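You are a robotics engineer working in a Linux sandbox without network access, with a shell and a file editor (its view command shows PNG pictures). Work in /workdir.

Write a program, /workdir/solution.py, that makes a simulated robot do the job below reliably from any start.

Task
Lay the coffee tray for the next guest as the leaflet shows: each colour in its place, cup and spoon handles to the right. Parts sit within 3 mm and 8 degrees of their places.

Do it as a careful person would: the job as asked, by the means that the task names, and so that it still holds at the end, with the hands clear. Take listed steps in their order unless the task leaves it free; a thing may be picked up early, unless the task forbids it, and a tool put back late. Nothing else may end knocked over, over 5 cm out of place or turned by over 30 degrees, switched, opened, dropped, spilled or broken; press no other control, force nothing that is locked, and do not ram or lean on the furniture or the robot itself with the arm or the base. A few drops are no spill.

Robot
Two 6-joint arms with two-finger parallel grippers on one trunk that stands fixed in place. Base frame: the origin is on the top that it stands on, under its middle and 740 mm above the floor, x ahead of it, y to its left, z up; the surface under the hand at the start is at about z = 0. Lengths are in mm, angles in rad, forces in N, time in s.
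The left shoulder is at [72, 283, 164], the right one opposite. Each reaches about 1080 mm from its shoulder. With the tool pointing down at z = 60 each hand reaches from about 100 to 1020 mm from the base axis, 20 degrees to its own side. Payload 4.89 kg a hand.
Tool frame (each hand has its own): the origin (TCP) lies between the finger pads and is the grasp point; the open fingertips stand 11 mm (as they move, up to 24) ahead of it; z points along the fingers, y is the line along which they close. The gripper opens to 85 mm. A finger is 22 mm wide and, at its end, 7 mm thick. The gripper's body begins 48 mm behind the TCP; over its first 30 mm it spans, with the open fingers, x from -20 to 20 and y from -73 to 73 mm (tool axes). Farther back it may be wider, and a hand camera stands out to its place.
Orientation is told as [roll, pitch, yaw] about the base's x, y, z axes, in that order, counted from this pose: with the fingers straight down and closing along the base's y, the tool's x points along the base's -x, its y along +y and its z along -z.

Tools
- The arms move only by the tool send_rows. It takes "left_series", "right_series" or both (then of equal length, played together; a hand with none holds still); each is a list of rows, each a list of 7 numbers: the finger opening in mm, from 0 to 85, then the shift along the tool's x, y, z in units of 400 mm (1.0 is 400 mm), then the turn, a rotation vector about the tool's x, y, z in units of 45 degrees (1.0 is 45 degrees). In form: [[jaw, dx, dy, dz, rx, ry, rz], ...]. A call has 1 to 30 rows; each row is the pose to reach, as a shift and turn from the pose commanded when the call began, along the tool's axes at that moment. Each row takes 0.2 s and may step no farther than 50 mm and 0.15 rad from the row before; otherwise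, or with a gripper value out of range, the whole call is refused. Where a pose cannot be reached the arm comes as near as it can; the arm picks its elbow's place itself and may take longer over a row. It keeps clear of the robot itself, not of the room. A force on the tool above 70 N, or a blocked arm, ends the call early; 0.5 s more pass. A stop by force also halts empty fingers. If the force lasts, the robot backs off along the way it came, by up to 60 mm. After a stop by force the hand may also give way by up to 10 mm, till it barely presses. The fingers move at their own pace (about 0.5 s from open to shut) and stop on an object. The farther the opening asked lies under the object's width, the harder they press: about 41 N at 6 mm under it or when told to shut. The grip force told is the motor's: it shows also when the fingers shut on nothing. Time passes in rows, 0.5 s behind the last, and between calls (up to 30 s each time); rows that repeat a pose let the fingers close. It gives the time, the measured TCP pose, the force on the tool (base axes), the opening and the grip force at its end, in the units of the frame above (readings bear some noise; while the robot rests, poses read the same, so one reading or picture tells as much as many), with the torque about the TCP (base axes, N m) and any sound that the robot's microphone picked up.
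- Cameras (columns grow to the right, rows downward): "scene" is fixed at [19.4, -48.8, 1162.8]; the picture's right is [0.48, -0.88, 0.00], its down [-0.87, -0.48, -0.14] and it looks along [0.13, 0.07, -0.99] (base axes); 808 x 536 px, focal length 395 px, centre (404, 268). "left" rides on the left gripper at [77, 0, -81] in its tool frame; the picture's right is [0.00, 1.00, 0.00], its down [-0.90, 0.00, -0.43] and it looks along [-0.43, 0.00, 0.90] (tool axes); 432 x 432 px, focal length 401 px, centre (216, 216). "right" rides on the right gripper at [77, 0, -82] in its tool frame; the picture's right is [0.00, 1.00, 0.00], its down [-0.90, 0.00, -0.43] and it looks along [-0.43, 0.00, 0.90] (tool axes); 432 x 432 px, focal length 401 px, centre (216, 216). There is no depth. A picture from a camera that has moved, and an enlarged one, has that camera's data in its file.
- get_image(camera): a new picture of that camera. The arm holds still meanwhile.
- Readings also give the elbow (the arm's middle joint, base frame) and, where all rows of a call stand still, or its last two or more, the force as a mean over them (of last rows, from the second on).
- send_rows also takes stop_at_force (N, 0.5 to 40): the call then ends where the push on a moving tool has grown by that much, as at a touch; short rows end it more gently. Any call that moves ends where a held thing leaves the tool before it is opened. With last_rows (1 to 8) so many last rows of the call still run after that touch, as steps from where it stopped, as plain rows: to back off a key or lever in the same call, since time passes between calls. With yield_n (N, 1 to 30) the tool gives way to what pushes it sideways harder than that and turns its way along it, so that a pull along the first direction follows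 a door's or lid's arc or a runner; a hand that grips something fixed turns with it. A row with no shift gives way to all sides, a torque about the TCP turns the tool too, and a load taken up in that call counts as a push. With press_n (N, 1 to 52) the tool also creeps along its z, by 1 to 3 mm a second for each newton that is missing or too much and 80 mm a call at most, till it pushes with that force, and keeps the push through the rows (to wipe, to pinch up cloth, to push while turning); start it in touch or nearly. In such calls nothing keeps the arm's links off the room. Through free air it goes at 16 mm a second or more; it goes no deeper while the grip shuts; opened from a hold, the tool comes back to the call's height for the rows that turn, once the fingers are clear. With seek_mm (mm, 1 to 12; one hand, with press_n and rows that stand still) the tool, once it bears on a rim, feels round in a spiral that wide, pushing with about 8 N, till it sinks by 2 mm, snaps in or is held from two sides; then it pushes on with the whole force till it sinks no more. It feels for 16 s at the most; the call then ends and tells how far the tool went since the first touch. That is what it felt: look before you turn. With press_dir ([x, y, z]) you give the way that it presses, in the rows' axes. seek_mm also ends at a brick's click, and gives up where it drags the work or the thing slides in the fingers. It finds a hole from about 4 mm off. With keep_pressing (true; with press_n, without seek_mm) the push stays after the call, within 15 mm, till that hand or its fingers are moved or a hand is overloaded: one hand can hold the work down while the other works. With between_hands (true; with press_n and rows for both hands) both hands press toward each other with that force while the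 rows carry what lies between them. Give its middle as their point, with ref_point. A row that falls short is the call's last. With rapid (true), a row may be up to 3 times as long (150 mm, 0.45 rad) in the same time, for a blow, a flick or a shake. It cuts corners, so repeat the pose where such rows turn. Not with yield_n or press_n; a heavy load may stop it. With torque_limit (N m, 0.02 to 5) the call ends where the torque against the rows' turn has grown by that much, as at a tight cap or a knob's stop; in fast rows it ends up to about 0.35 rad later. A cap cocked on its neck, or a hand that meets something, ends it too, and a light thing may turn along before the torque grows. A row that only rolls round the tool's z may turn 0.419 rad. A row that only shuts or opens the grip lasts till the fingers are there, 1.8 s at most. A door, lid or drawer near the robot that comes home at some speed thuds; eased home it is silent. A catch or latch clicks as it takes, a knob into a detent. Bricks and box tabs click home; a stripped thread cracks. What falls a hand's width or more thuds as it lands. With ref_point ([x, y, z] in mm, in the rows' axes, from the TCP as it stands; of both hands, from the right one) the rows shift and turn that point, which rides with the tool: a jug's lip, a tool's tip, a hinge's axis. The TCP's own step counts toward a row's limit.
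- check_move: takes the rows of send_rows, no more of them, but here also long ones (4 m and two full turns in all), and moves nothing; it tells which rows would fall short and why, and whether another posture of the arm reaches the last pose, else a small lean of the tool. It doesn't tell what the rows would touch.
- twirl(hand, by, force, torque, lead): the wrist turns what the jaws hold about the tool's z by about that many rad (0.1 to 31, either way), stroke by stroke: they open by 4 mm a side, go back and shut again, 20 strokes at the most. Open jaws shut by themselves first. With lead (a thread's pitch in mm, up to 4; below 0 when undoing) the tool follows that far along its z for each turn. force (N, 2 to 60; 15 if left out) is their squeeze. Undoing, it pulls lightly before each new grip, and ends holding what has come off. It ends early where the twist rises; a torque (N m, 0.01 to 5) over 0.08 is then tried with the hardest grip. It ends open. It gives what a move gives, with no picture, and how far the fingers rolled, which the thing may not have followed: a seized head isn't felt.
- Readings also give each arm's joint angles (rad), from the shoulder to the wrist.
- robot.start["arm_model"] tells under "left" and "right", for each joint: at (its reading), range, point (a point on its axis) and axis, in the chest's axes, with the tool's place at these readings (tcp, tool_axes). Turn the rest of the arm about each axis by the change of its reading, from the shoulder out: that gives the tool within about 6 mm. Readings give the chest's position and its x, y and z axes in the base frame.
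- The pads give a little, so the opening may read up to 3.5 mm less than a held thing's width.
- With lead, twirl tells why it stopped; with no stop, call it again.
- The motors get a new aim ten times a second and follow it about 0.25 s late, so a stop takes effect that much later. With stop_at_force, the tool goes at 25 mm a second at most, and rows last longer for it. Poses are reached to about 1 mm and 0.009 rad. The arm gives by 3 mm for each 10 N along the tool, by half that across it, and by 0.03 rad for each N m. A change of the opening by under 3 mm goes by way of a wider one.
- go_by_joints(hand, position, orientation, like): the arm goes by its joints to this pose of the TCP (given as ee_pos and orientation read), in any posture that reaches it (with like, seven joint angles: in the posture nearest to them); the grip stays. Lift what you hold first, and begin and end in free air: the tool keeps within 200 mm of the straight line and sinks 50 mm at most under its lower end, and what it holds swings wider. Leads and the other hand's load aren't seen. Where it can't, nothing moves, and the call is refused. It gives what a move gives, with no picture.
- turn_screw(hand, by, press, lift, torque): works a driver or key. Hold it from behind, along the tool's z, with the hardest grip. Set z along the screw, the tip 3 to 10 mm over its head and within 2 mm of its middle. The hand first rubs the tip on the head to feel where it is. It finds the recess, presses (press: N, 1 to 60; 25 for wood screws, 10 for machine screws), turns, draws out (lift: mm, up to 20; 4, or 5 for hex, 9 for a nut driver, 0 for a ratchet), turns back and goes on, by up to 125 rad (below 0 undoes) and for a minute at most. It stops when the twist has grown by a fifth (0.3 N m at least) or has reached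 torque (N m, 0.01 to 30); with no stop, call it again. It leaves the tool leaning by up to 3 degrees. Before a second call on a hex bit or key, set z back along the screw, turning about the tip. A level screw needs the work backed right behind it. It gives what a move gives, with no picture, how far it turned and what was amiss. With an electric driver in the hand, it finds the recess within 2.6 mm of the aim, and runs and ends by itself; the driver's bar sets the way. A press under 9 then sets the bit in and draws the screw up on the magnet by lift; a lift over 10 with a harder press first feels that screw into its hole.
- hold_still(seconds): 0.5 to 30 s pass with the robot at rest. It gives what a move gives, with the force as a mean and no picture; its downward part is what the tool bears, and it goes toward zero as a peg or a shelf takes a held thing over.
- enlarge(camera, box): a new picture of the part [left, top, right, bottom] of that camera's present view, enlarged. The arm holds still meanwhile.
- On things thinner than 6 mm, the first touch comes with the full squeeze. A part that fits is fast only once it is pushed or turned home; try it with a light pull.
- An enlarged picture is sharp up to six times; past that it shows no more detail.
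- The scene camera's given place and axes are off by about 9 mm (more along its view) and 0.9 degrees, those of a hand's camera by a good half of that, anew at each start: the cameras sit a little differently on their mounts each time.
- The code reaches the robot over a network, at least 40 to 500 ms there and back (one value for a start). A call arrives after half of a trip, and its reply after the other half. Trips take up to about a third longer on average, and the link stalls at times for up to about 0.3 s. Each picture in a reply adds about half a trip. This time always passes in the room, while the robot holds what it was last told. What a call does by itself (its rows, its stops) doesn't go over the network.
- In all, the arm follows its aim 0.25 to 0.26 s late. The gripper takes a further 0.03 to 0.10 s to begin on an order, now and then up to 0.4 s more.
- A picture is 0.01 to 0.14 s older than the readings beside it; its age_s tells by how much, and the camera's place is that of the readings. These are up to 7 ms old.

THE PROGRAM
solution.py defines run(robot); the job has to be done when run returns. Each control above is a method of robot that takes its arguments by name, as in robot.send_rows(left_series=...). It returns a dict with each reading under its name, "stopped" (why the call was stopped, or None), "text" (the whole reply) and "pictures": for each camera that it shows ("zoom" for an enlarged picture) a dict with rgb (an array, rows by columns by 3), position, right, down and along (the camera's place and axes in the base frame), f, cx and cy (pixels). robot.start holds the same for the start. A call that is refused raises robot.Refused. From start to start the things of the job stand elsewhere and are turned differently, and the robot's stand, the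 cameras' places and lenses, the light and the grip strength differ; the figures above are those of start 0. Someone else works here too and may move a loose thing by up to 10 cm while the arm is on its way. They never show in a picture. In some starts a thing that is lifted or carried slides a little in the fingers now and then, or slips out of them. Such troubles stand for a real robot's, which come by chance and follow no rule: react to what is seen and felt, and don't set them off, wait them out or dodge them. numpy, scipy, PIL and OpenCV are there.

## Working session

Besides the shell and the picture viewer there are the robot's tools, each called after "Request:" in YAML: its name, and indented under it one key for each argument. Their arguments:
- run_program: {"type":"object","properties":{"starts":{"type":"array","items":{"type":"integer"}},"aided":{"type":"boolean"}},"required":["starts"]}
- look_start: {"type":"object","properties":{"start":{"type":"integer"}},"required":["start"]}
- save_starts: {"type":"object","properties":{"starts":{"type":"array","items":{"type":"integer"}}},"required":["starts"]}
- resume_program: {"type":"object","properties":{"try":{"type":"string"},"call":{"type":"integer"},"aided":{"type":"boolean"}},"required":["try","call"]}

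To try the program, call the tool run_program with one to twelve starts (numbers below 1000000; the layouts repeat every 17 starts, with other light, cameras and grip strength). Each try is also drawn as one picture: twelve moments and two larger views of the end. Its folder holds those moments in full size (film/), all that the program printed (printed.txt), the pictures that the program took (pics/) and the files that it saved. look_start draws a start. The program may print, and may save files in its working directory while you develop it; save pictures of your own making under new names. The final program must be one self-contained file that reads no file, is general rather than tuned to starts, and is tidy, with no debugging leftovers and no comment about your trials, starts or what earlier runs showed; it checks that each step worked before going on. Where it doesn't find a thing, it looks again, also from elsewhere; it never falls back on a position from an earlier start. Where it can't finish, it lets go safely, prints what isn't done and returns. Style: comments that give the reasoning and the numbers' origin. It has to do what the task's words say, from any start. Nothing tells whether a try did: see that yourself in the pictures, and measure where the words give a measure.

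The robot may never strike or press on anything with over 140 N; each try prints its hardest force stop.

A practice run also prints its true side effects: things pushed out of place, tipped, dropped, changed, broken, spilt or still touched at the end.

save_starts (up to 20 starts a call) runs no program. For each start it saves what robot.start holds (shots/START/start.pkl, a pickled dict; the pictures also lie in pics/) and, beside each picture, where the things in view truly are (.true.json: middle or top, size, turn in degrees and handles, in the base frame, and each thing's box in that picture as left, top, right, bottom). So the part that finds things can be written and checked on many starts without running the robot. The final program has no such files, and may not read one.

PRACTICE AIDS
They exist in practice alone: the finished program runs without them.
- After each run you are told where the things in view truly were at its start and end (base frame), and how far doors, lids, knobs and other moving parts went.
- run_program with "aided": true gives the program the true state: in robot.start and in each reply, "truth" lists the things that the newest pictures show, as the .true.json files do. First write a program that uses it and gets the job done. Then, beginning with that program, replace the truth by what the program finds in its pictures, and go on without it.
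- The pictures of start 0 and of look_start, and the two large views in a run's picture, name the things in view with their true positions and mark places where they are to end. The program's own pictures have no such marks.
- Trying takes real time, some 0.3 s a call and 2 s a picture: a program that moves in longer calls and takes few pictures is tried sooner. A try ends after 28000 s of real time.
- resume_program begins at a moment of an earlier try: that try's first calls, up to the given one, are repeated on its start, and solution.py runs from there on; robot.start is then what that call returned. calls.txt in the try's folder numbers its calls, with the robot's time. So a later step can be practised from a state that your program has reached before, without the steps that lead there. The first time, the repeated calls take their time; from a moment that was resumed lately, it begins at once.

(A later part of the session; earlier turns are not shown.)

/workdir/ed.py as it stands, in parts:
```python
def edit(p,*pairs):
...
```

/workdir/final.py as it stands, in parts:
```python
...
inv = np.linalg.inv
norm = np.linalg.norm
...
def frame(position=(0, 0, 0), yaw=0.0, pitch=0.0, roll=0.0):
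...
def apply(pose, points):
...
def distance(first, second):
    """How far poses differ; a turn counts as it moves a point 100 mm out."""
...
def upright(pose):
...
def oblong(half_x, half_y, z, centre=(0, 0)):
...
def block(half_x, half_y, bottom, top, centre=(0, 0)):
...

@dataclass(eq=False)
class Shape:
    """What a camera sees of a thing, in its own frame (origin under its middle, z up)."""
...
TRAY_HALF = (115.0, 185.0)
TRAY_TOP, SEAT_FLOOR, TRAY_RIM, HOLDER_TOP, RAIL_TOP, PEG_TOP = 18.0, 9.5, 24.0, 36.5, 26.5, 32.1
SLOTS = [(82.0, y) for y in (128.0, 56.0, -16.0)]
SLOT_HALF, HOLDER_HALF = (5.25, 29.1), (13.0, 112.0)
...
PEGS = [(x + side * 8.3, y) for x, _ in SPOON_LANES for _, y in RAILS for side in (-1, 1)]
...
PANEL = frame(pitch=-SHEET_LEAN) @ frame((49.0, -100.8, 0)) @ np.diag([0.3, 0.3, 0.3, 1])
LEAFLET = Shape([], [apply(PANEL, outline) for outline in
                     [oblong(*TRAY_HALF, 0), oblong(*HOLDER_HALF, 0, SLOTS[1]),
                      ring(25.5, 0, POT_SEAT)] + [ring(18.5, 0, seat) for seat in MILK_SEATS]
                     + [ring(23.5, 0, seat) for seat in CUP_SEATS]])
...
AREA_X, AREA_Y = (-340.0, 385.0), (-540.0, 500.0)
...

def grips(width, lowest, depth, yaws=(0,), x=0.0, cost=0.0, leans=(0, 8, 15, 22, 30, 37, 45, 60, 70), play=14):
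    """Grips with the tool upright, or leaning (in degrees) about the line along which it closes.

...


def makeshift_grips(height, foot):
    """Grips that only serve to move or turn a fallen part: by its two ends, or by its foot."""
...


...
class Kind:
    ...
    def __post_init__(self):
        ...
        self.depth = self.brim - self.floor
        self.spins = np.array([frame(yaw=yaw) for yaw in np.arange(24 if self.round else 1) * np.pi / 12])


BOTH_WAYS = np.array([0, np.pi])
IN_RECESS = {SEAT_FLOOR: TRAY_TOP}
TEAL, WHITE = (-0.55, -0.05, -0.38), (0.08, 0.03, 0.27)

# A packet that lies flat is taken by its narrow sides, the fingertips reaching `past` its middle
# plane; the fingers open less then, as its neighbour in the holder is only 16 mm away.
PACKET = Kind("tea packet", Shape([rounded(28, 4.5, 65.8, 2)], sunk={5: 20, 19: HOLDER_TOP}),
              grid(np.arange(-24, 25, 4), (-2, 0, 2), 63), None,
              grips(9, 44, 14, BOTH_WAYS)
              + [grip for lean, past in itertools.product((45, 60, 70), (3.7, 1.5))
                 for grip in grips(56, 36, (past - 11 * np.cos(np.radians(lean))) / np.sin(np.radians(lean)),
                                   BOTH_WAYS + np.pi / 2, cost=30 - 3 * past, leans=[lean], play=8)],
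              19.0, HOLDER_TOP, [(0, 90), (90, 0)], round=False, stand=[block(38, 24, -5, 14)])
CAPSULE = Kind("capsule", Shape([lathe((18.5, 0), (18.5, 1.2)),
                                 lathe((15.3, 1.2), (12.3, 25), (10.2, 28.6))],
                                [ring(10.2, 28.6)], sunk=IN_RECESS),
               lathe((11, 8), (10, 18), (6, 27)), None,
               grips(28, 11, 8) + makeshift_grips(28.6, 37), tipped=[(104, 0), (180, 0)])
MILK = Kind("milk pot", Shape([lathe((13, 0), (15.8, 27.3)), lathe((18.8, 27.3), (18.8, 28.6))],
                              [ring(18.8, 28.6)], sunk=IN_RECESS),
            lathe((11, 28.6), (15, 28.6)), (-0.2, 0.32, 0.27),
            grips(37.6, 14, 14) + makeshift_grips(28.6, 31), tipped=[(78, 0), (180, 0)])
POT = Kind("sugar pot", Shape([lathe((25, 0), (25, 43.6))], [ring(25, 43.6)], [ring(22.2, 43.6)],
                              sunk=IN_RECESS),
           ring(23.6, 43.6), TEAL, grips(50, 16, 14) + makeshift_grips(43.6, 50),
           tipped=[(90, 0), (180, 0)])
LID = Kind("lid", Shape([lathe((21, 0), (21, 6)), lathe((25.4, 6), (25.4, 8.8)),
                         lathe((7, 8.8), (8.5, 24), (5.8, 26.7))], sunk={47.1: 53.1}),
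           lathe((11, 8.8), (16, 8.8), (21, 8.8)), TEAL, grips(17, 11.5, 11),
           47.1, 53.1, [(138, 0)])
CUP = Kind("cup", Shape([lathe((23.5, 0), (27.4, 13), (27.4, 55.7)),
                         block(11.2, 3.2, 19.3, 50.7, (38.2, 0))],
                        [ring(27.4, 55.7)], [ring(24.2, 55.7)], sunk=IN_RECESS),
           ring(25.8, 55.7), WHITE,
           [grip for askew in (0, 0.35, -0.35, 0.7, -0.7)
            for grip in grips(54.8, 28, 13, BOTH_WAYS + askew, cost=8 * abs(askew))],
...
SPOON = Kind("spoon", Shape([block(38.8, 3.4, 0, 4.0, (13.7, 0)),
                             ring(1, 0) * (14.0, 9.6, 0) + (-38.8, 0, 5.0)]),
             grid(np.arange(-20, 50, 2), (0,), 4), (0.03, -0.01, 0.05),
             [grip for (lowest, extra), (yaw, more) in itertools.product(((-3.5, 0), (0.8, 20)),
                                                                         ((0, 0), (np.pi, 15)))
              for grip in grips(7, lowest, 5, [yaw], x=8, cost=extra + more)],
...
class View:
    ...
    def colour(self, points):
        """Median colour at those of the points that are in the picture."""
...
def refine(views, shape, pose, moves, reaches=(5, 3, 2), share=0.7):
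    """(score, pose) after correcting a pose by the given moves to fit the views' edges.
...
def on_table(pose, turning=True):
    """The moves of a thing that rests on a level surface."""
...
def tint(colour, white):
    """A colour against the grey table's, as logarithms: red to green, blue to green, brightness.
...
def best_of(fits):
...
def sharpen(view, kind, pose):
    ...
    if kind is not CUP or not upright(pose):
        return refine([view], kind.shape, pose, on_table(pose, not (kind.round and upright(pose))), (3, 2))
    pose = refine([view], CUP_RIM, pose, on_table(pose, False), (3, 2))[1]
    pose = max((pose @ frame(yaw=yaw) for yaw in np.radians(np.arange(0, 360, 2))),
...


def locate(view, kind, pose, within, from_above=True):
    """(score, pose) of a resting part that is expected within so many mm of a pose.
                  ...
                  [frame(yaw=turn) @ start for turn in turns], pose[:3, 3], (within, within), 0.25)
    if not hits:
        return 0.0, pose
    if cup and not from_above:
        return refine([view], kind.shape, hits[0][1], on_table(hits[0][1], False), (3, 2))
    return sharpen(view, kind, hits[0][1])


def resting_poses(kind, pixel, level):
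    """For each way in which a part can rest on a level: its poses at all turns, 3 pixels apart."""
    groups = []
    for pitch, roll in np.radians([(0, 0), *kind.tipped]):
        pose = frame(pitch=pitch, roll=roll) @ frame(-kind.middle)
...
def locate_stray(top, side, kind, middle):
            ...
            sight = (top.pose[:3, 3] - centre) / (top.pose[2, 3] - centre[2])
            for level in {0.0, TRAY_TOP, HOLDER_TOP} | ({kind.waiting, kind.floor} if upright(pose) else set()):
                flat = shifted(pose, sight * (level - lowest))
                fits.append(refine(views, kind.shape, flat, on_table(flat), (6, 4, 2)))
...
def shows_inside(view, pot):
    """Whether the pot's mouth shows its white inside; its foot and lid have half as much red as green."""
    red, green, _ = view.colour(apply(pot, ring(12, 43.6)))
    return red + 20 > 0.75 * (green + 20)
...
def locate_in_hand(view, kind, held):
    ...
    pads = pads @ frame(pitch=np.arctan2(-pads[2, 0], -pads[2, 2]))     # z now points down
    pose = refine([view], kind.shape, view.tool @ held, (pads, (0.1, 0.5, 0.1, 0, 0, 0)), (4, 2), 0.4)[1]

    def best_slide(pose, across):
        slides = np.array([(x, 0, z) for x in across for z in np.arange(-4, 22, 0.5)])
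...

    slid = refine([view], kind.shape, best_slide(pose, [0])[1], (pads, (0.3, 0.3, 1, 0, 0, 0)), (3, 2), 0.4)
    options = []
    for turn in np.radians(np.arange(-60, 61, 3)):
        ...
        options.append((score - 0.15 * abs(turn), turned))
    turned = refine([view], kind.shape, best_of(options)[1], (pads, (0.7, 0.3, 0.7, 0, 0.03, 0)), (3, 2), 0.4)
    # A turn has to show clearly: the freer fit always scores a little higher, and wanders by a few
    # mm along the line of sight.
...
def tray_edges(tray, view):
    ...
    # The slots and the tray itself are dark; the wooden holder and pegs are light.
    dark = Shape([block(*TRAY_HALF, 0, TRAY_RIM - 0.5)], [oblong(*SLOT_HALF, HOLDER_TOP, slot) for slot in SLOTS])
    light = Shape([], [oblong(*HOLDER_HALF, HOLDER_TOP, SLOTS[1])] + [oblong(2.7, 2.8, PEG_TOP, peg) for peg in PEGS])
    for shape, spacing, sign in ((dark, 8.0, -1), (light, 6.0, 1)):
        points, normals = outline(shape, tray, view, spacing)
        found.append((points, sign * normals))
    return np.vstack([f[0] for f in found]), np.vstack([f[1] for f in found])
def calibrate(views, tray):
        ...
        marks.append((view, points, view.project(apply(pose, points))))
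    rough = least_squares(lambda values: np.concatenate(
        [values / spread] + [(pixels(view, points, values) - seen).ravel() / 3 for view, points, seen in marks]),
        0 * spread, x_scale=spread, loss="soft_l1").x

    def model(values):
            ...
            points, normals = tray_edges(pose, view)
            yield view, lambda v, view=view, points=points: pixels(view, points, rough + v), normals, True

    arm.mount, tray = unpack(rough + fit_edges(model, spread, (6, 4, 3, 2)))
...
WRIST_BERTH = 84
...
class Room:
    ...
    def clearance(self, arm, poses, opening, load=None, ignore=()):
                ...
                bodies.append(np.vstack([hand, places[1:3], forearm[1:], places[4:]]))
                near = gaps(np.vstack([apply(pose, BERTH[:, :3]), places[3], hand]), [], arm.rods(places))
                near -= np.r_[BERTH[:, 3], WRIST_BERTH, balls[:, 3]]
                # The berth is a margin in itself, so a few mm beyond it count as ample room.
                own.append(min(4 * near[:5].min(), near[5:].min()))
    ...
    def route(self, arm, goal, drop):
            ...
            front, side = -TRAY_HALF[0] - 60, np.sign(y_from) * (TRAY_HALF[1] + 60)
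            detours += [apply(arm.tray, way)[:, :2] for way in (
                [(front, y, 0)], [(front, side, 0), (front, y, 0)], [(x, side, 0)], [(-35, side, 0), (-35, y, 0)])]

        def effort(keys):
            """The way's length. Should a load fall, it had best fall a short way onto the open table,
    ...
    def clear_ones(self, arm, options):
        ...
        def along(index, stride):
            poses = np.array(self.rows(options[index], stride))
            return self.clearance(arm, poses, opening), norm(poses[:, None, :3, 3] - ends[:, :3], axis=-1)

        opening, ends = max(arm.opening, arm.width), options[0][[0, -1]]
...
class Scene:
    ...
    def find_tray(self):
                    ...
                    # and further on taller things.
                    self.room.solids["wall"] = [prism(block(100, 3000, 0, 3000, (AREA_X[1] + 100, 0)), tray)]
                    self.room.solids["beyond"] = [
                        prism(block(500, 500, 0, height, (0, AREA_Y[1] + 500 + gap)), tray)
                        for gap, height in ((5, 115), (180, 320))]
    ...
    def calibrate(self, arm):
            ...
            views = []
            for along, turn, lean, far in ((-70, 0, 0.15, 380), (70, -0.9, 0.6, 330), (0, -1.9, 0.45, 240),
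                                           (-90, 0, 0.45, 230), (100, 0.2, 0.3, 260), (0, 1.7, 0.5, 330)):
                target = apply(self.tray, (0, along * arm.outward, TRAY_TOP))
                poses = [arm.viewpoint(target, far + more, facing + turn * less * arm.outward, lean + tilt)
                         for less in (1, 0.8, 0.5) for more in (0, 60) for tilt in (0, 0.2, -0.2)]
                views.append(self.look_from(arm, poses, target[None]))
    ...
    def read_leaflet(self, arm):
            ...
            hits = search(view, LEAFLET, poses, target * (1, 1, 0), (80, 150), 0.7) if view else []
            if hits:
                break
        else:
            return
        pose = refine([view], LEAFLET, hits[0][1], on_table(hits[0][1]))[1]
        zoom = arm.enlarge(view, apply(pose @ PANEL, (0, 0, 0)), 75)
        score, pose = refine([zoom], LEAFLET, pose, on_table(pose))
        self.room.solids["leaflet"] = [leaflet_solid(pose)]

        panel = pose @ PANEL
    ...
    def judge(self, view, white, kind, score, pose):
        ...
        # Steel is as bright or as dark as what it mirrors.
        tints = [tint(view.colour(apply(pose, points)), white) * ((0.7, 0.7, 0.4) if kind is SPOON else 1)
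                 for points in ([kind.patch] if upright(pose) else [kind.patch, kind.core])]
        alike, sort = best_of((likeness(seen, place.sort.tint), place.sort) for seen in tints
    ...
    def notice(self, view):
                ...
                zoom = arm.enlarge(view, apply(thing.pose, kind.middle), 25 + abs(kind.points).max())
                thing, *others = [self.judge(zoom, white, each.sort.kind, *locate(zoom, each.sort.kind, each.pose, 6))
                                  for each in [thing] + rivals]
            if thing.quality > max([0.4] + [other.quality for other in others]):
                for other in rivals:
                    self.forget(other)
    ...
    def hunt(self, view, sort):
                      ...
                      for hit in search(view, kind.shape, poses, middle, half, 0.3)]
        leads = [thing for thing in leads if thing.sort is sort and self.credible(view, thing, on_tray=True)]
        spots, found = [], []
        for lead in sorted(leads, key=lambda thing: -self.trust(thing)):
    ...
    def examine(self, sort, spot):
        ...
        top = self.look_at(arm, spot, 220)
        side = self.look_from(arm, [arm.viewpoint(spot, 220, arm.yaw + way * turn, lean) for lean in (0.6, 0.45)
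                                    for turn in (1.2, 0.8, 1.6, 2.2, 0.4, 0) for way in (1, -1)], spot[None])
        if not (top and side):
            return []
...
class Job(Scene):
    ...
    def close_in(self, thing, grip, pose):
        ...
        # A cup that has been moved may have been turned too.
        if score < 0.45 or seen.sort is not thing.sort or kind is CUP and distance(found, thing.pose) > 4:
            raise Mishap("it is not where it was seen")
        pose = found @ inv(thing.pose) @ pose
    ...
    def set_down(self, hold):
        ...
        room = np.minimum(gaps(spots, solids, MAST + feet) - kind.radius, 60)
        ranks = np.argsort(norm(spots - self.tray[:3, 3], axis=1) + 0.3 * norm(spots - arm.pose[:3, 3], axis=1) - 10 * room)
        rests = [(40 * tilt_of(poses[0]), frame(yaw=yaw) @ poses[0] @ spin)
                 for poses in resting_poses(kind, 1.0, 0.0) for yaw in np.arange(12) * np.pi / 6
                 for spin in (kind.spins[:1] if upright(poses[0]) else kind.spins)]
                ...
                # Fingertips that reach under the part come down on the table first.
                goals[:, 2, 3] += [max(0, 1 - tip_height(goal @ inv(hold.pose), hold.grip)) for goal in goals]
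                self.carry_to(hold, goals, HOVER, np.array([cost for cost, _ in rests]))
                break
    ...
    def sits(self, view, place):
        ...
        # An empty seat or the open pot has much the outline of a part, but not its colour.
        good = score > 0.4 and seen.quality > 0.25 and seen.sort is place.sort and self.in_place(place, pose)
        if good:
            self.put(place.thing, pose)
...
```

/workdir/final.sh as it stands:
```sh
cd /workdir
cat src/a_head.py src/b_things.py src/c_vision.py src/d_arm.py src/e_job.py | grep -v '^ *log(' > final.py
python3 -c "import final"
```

View /workdir/v/leaf_low.png

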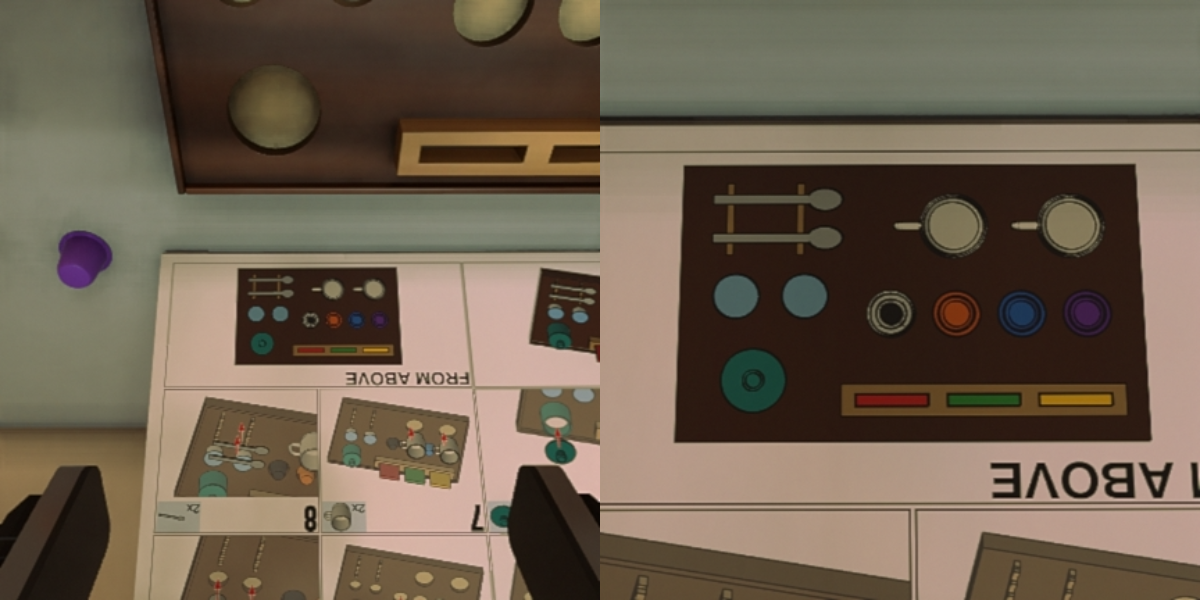

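```bash
cd /workdir && python3 - <<'EOF'
from ed import *
edit('src/b_things.py',
'''def grips(width, lowest, depth, yaws=(0,), x=0.0, cost=0.0, leans=(0, 8, 15, 22, 30, 37, 45, 60, 70), play=14):''',
'''def grips(width, lowest, depth, yaws=(0,), x=0.0, cost=0.0,
          leans=(0, 8, 15, 22, 30, 37, 45, 60, 70), play=14):''',
'''        self.spins = np.array([frame(yaw=yaw) for yaw in np.arange(24 if self.round else 1) * np.pi / 12])''',
'''        self.spins = np.array([frame(yaw=k * np.pi / 12) for k in range(24 if self.round else 1)])''',
'''def makeshift_grips(height, foot):''',
'''def flat_packet_grips(lean, past):
    """A packet that lies flat is taken by its narrow sides, with the fingertips `past` its middle plane.

    The fingers open less than usual, as its neighbour in the holder is only 16 mm away.
    """
    depth = (past - 11 * np.cos(np.radians(lean))) / np.sin(np.radians(lean))
    return grips(56, 36, depth, BOTH_WAYS + np.pi / 2, cost=30 - 3 * past, leans=[lean], play=8)


def makeshift_grips(height, foot):''',
'''# A packet that lies flat is taken by its narrow sides, the fingertips reaching `past` its middle
# plane; the fingers open less then, as its neighbour in the holder is only 16 mm away.
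''','',
'''              + [grip for lean, past in itertools.product((45, 60, 70), (3.7, 1.5))
                 for grip in grips(56, 36, (past - 11 * np.cos(np.radians(lean))) / np.sin(np.radians(lean)),
                                   BOTH_WAYS + np.pi / 2, cost=30 - 3 * past, leans=[lean], play=8)],
''','''              + [grip for lean in (45, 60, 70) for past in (3.7, 1.5)
                 for grip in flat_packet_grips(lean, past)],
''',
'''BOTH_WAYS = np.array([0, np.pi])
IN_RECESS''','IN_RECESS',
'''@dataclass(eq=False)
class Grip:''','''BOTH_WAYS = np.array([0, np.pi])


@dataclass(eq=False)
class Grip:''')
edit('src/c_vision.py',
'''        return refine([view], kind.shape, pose, on_table(pose, not (kind.round and upright(pose))), (3, 2))
''','''        turn_shows = not (kind.round and upright(pose))
        return refine([view], kind.shape, pose, on_table(pose, turn_shows), (3, 2))
''',
'''            for level in {0.0, TRAY_TOP, HOLDER_TOP} | ({kind.waiting, kind.floor} if upright(pose) else set()):
''','''            seats = (kind.waiting, kind.floor) if upright(pose) else ()
            for level in {0.0, TRAY_TOP, HOLDER_TOP, *seats}:
''',
'''    """Whether the pot's mouth shows its white inside; its foot and lid have half as much red as green."""
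''','''    """Whether the pot shows its white inside; its foot and lid have half as much red as green."""
''',
'''    pose = refine([view], kind.shape, view.tool @ held, (pads, (0.1, 0.5, 0.1, 0, 0, 0)), (4, 2), 0.4)[1]

''','''
    def fit(pose, spread, reaches=(3, 2)):
        return refine([view], kind.shape, pose, (pads, spread), reaches, 0.4)

''',
'''    slid = refine([view], kind.shape, best_slide(pose, [0])[1], (pads, (0.3, 0.3, 1, 0, 0, 0)), (3, 2), 0.4)
''','''    pose = fit(view.tool @ held, (0.1, 0.5, 0.1, 0, 0, 0), (4, 2))[1]
    slid = fit(best_slide(pose, [0])[1], (0.3, 0.3, 1, 0, 0, 0))
''',
'''    turned = refine([view], kind.shape, best_of(options)[1], (pads, (0.7, 0.3, 0.7, 0, 0.03, 0)), (3, 2), 0.4)
''','''    turned = fit(best_of(options)[1], (0.7, 0.3, 0.7, 0, 0.03, 0))
''',
'''    dark = Shape([block(*TRAY_HALF, 0, TRAY_RIM - 0.5)], [oblong(*SLOT_HALF, HOLDER_TOP, slot) for slot in SLOTS])
    light = Shape([], [oblong(*HOLDER_HALF, HOLDER_TOP, SLOTS[1])] + [oblong(2.7, 2.8, PEG_TOP, peg) for peg in PEGS])
''','''    dark = Shape([block(*TRAY_HALF, 0, TRAY_RIM - 0.5)],
                 [oblong(*SLOT_HALF, HOLDER_TOP, slot) for slot in SLOTS])
    light = Shape([], [oblong(*HOLDER_HALF, HOLDER_TOP, SLOTS[1])]
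                  + [oblong(2.7, 2.8, PEG_TOP, peg) for peg in PEGS])
''',
'''    rough = least_squares(lambda values: np.concatenate(
        [values / spread] + [(pixels(view, points, values) - seen).ravel() / 3 for view, points, seen in marks]),
        0 * spread, x_scale=spread, loss="soft_l1").x
''','''
    def misses(values):
        # Each view's measure is good to about 3 pixels.
        return np.concatenate([values / spread] + [(pixels(view, points, values) - seen).ravel() / 3
                                                   for view, points, seen in marks])

    rough = least_squares(misses, 0 * spread, x_scale=spread, loss="soft_l1").x
''',
'''            yield view, lambda v, view=view, points=points: pixels(view, points, rough + v), normals, True
''','''            yield (view, lambda v, view=view, points=points: pixels(view, points, rough + v),
                   normals, True)
''')
edit('src/d_arm.py',
'''                near = gaps(np.vstack([apply(pose, BERTH[:, :3]), places[3], hand]), [], arm.rods(places))
                near -= np.r_[BERTH[:, 3], WRIST_BERTH, balls[:, 3]]
''','''                centres = np.vstack([apply(pose, BERTH[:, :3]), places[3], hand])
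                near = gaps(centres, [], arm.rods(places)) - np.r_[BERTH[:, 3], WRIST_BERTH, balls[:, 3]]
''',
'''            detours += [apply(arm.tray, way)[:, :2] for way in (
                [(front, y, 0)], [(front, side, 0), (front, y, 0)], [(x, side, 0)], [(-35, side, 0), (-35, y, 0)])]
''','''            detours += [apply(arm.tray, way)[:, :2] for way in (
                [(front, y, 0)], [(front, side, 0), (front, y, 0)],
                [(x, side, 0)], [(-35, side, 0), (-35, y, 0)])]
''',
'''            return self.clearance(arm, poses, opening), norm(poses[:, None, :3, 3] - ends[:, :3], axis=-1)
''','''            from_ends = norm(poses[:, None, :3, 3] - ends[:, :3], axis=-1)
            return self.clearance(arm, poses, opening), from_ends
''')
edit('src/e_job.py',
'''                    self.room.solids["wall"] = [prism(block(100, 3000, 0, 3000, (AREA_X[1] + 100, 0)), tray)]
''','''                    self.room.solids["wall"] = [
                        prism(block(100, 3000, 0, 3000, (AREA_X[1] + 100, 0)), tray)]
''',
'''            for along, turn, lean, far in ((-70, 0, 0.15, 380), (70, -0.9, 0.6, 330), (0, -1.9, 0.45, 240),
                                           (-90, 0, 0.45, 230), (100, 0.2, 0.3, 260), (0, 1.7, 0.5, 330)):
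                target = apply(self.tray, (0, along * arm.outward, TRAY_TOP))
                poses = [arm.viewpoint(target, far + more, facing + turn * less * arm.outward, lean + tilt)
''','''            for along, turn, lean, far in CALIBRATION_VIEWS * (arm.outward, arm.outward, 1, 1):
                target = apply(self.tray, (0, along, TRAY_TOP))
                poses = [arm.viewpoint(target, far + more, facing + turn * less, lean + tilt)
''',
'''@dataclass(eq=False)
class Sort:''','''# For the left arm: the point looked at along the tray, the hand's turn, the camera's lean and its
# distance. Only views that differ in all of these tell the mount's error from the tray's.
CALIBRATION_VIEWS = np.array([(-70, 0, 0.15, 380), (70, -0.9, 0.6, 330), (0, -1.9, 0.45, 240),
                              (-90, 0, 0.45, 230), (100, 0.2, 0.3, 260), (0, 1.7, 0.5, 330)])


@dataclass(eq=False)
class Sort:''',
'''            if hits:
                break
        else:
            return
        pose = refine([view], LEAFLET, hits[0][1], on_table(hits[0][1]))[1]
        zoom = arm.enlarge(view, apply(pose @ PANEL, (0, 0, 0)), 75)
        score, pose = refine([zoom], LEAFLET, pose, on_table(pose))
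        log("leaflet", round(hits[0][0], 2), round(score, 2), apply(pose, (96.5, 0, 0)))
''','''            if not hits:
                continue
            pose = refine([view], LEAFLET, hits[0][1], on_table(hits[0][1]))[1]
            zoom = arm.enlarge(view, apply(pose @ PANEL, (0, 0, 0)), 75)
            score, pose = refine([zoom], LEAFLET, pose, on_table(pose))
            log("leaflet", round(hits[0][0], 2), round(score, 2), apply(pose, (96.5, 0, 0)))
            if score > 0.7:
                break
        else:
            return
''',
'''        tints = [tint(view.colour(apply(pose, points)), white) * ((0.7, 0.7, 0.4) if kind is SPOON else 1)
''','''        weights = (0.7, 0.7, 0.4) if kind is SPOON else 1
        tints = [tint(view.colour(apply(pose, points)), white) * weights
''',
'''                thing, *others = [self.judge(zoom, white, each.sort.kind, *locate(zoom, each.sort.kind, each.pose, 6))
                                  for each in [thing] + rivals]
''','''                thing, *others = [
                    self.judge(zoom, white, each.sort.kind, *locate(zoom, each.sort.kind, each.pose, 6))
                    for each in [thing] + rivals]
''',
'''        leads = [thing for thing in leads if thing.sort is sort and self.credible(view, thing, on_tray=True)]
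''','''        leads = [lead for lead in leads if lead.sort is sort and self.credible(view, lead, on_tray=True)]
''',
'''        side = self.look_from(arm, [arm.viewpoint(spot, 220, arm.yaw + way * turn, lean) for lean in (0.6, 0.45)
                                    for turn in (1.2, 0.8, 1.6, 2.2, 0.4, 0) for way in (1, -1)], spot[None])
''','''        aside = [arm.viewpoint(spot, 220, arm.yaw + way * turn, lean) for lean in (0.6, 0.45)
                 for turn in (1.2, 0.8, 1.6, 2.2, 0.4, 0) for way in (1, -1)]
        side = self.look_from(arm, aside, spot[None])
''',
'''        if score < 0.45 or seen.sort is not thing.sort or kind is CUP and distance(found, thing.pose) > 4:
''','''        upset = kind is CUP and distance(found, thing.pose) > 4
        if score < 0.45 or seen.sort is not thing.sort or upset:
''',
'''        ranks = np.argsort(norm(spots - self.tray[:3, 3], axis=1) + 0.3 * norm(spots - arm.pose[:3, 3], axis=1) - 10 * room)
''','''        ranks = np.argsort(norm(spots - self.tray[:3, 3], axis=1)
                           + 0.3 * norm(spots - arm.pose[:3, 3], axis=1) - 10 * room)
''',
'''                goals[:, 2, 3] += [max(0, 1 - tip_height(goal @ inv(hold.pose), hold.grip)) for goal in goals]
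''','''                goals[:, 2, 3] += [max(0, 1 - tip_height(pose, hold.grip))
                                   for pose in goals @ inv(hold.pose)]
''',
'''        good = score > 0.4 and seen.quality > 0.25 and seen.sort is place.sort and self.in_place(place, pose)
''','''        good = (score > 0.4 and seen.quality > 0.25 and seen.sort is place.sort
                and self.in_place(place, pose))
''')
EOF
cp final.py final_prev.py; sh build.sh; sh final.sh; awk 'length>105{print FNR": "$0}' final.py; python3 - <<'EOF'
import final,final_prev,numpy as np
for k in 'PACKET CAPSULE MILK POT LID CUP SPOON'.split():
    a,b=getattr(final,k),getattr(final_prev,k)
    print(k,len(a.grips)==len(b.grips),all(np.allclose(x.pose,y.pose) and x.cost==y.cost and x.opening==y.opening for x,y in zip(a.grips,b.grips)),np.allclose(a.spins,b.spins))
EOF
python3 t58.py 1 1 runs/026_start105; diff final_prev.py final.py | grep -c '^[<>]'; grep -n -B3 -A30 "^def locate_in_hand" final.py
```

```text
PACKET True True True
CAPSULE True True True
MILK True True True
POT True True True
LID True True True
CUP True True True
SPOON True True True
026_start105 right 0.88 [356.49  40.25] 0.0002 [ -2.39 -11.14   0.19] [5.52 2.53 0.88] vs old [ 0.01  0.   -0.  ] 4.9s
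026_start105 left 0.91 [356.19  39.75] 0.0000 [-6.64  4.69  2.65] [ -6.31  -3.2  -13.6 ] vs old [-0. -0.  0.] 6.4s
124
704-    return min(pose, turned, key=lambda pose: pose[1, 0] if upright(pose) else pose[2, 1])
705-
706-
707:def locate_in_hand(view, kind, held):
708-    """(score, pose in the tool's frame) of a gripped part.
709-
710-    Between flat pads it can slide down and turn about the line along which they close.
711-    """
712-    pads = view.tool @ frame((0, 0, tip_lead(view.arm.width) - 10))
713-    pads = pads @ frame(pitch=np.arctan2(-pads[2, 0], -pads[2, 2]))     # z now points down
714-
715-    def fit(pose, spread, reaches=(3, 2)):
716-        return refine([view], kind.shape, pose, (pads, spread), reaches, 0.4)
717-
718-    def best_slide(pose, across):
719-        slides = np.array([(x, 0, z) for x in across for z in np.arange(-4, 22, 0.5)])
720-        shifts = slides @ pads[:3, :3].T
721-        scores = scores_of(view, kind.shape, pose, shifts, 6.0, 0.4) - abs(slides) @ (0.01, 0, 0.004)
722-        return scores.max(), shifted(pose, shifts[scores.argmax()])
723-
724-    pose = fit(view.tool @ held, (0.1, 0.5, 0.1, 0, 0, 0), (4, 2))[1]
725-    slid = fit(best_slide(pose, [0])[1], (0.3, 0.3, 1, 0, 0, 0))
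726-    options = []
727-    for turn in np.radians(np.arange(-60, 61, 3)):
728-        score, turned = best_slide(pads @ frame(pitch=turn) @ inv(pads) @ pose, np.arange(-8, 8.1, 0.8))
729-        options.append((score - 0.15 * abs(turn), turned))
730-    turned = fit(best_of(options)[1], (0.7, 0.3, 0.7, 0, 0.03, 0))
731-    # A turn has to show clearly: the freer fit always scores a little higher, and wanders by a few
732-    # mm along the line of sight.
733-    score, pose = turned if turned[0] > slid[0] + 0.17 and distance(turned[1], slid[1]) > 6 else slid
734-    return score, inv(view.tool) @ pose
735-
736-
737-def tray_edges(tray, view):
```

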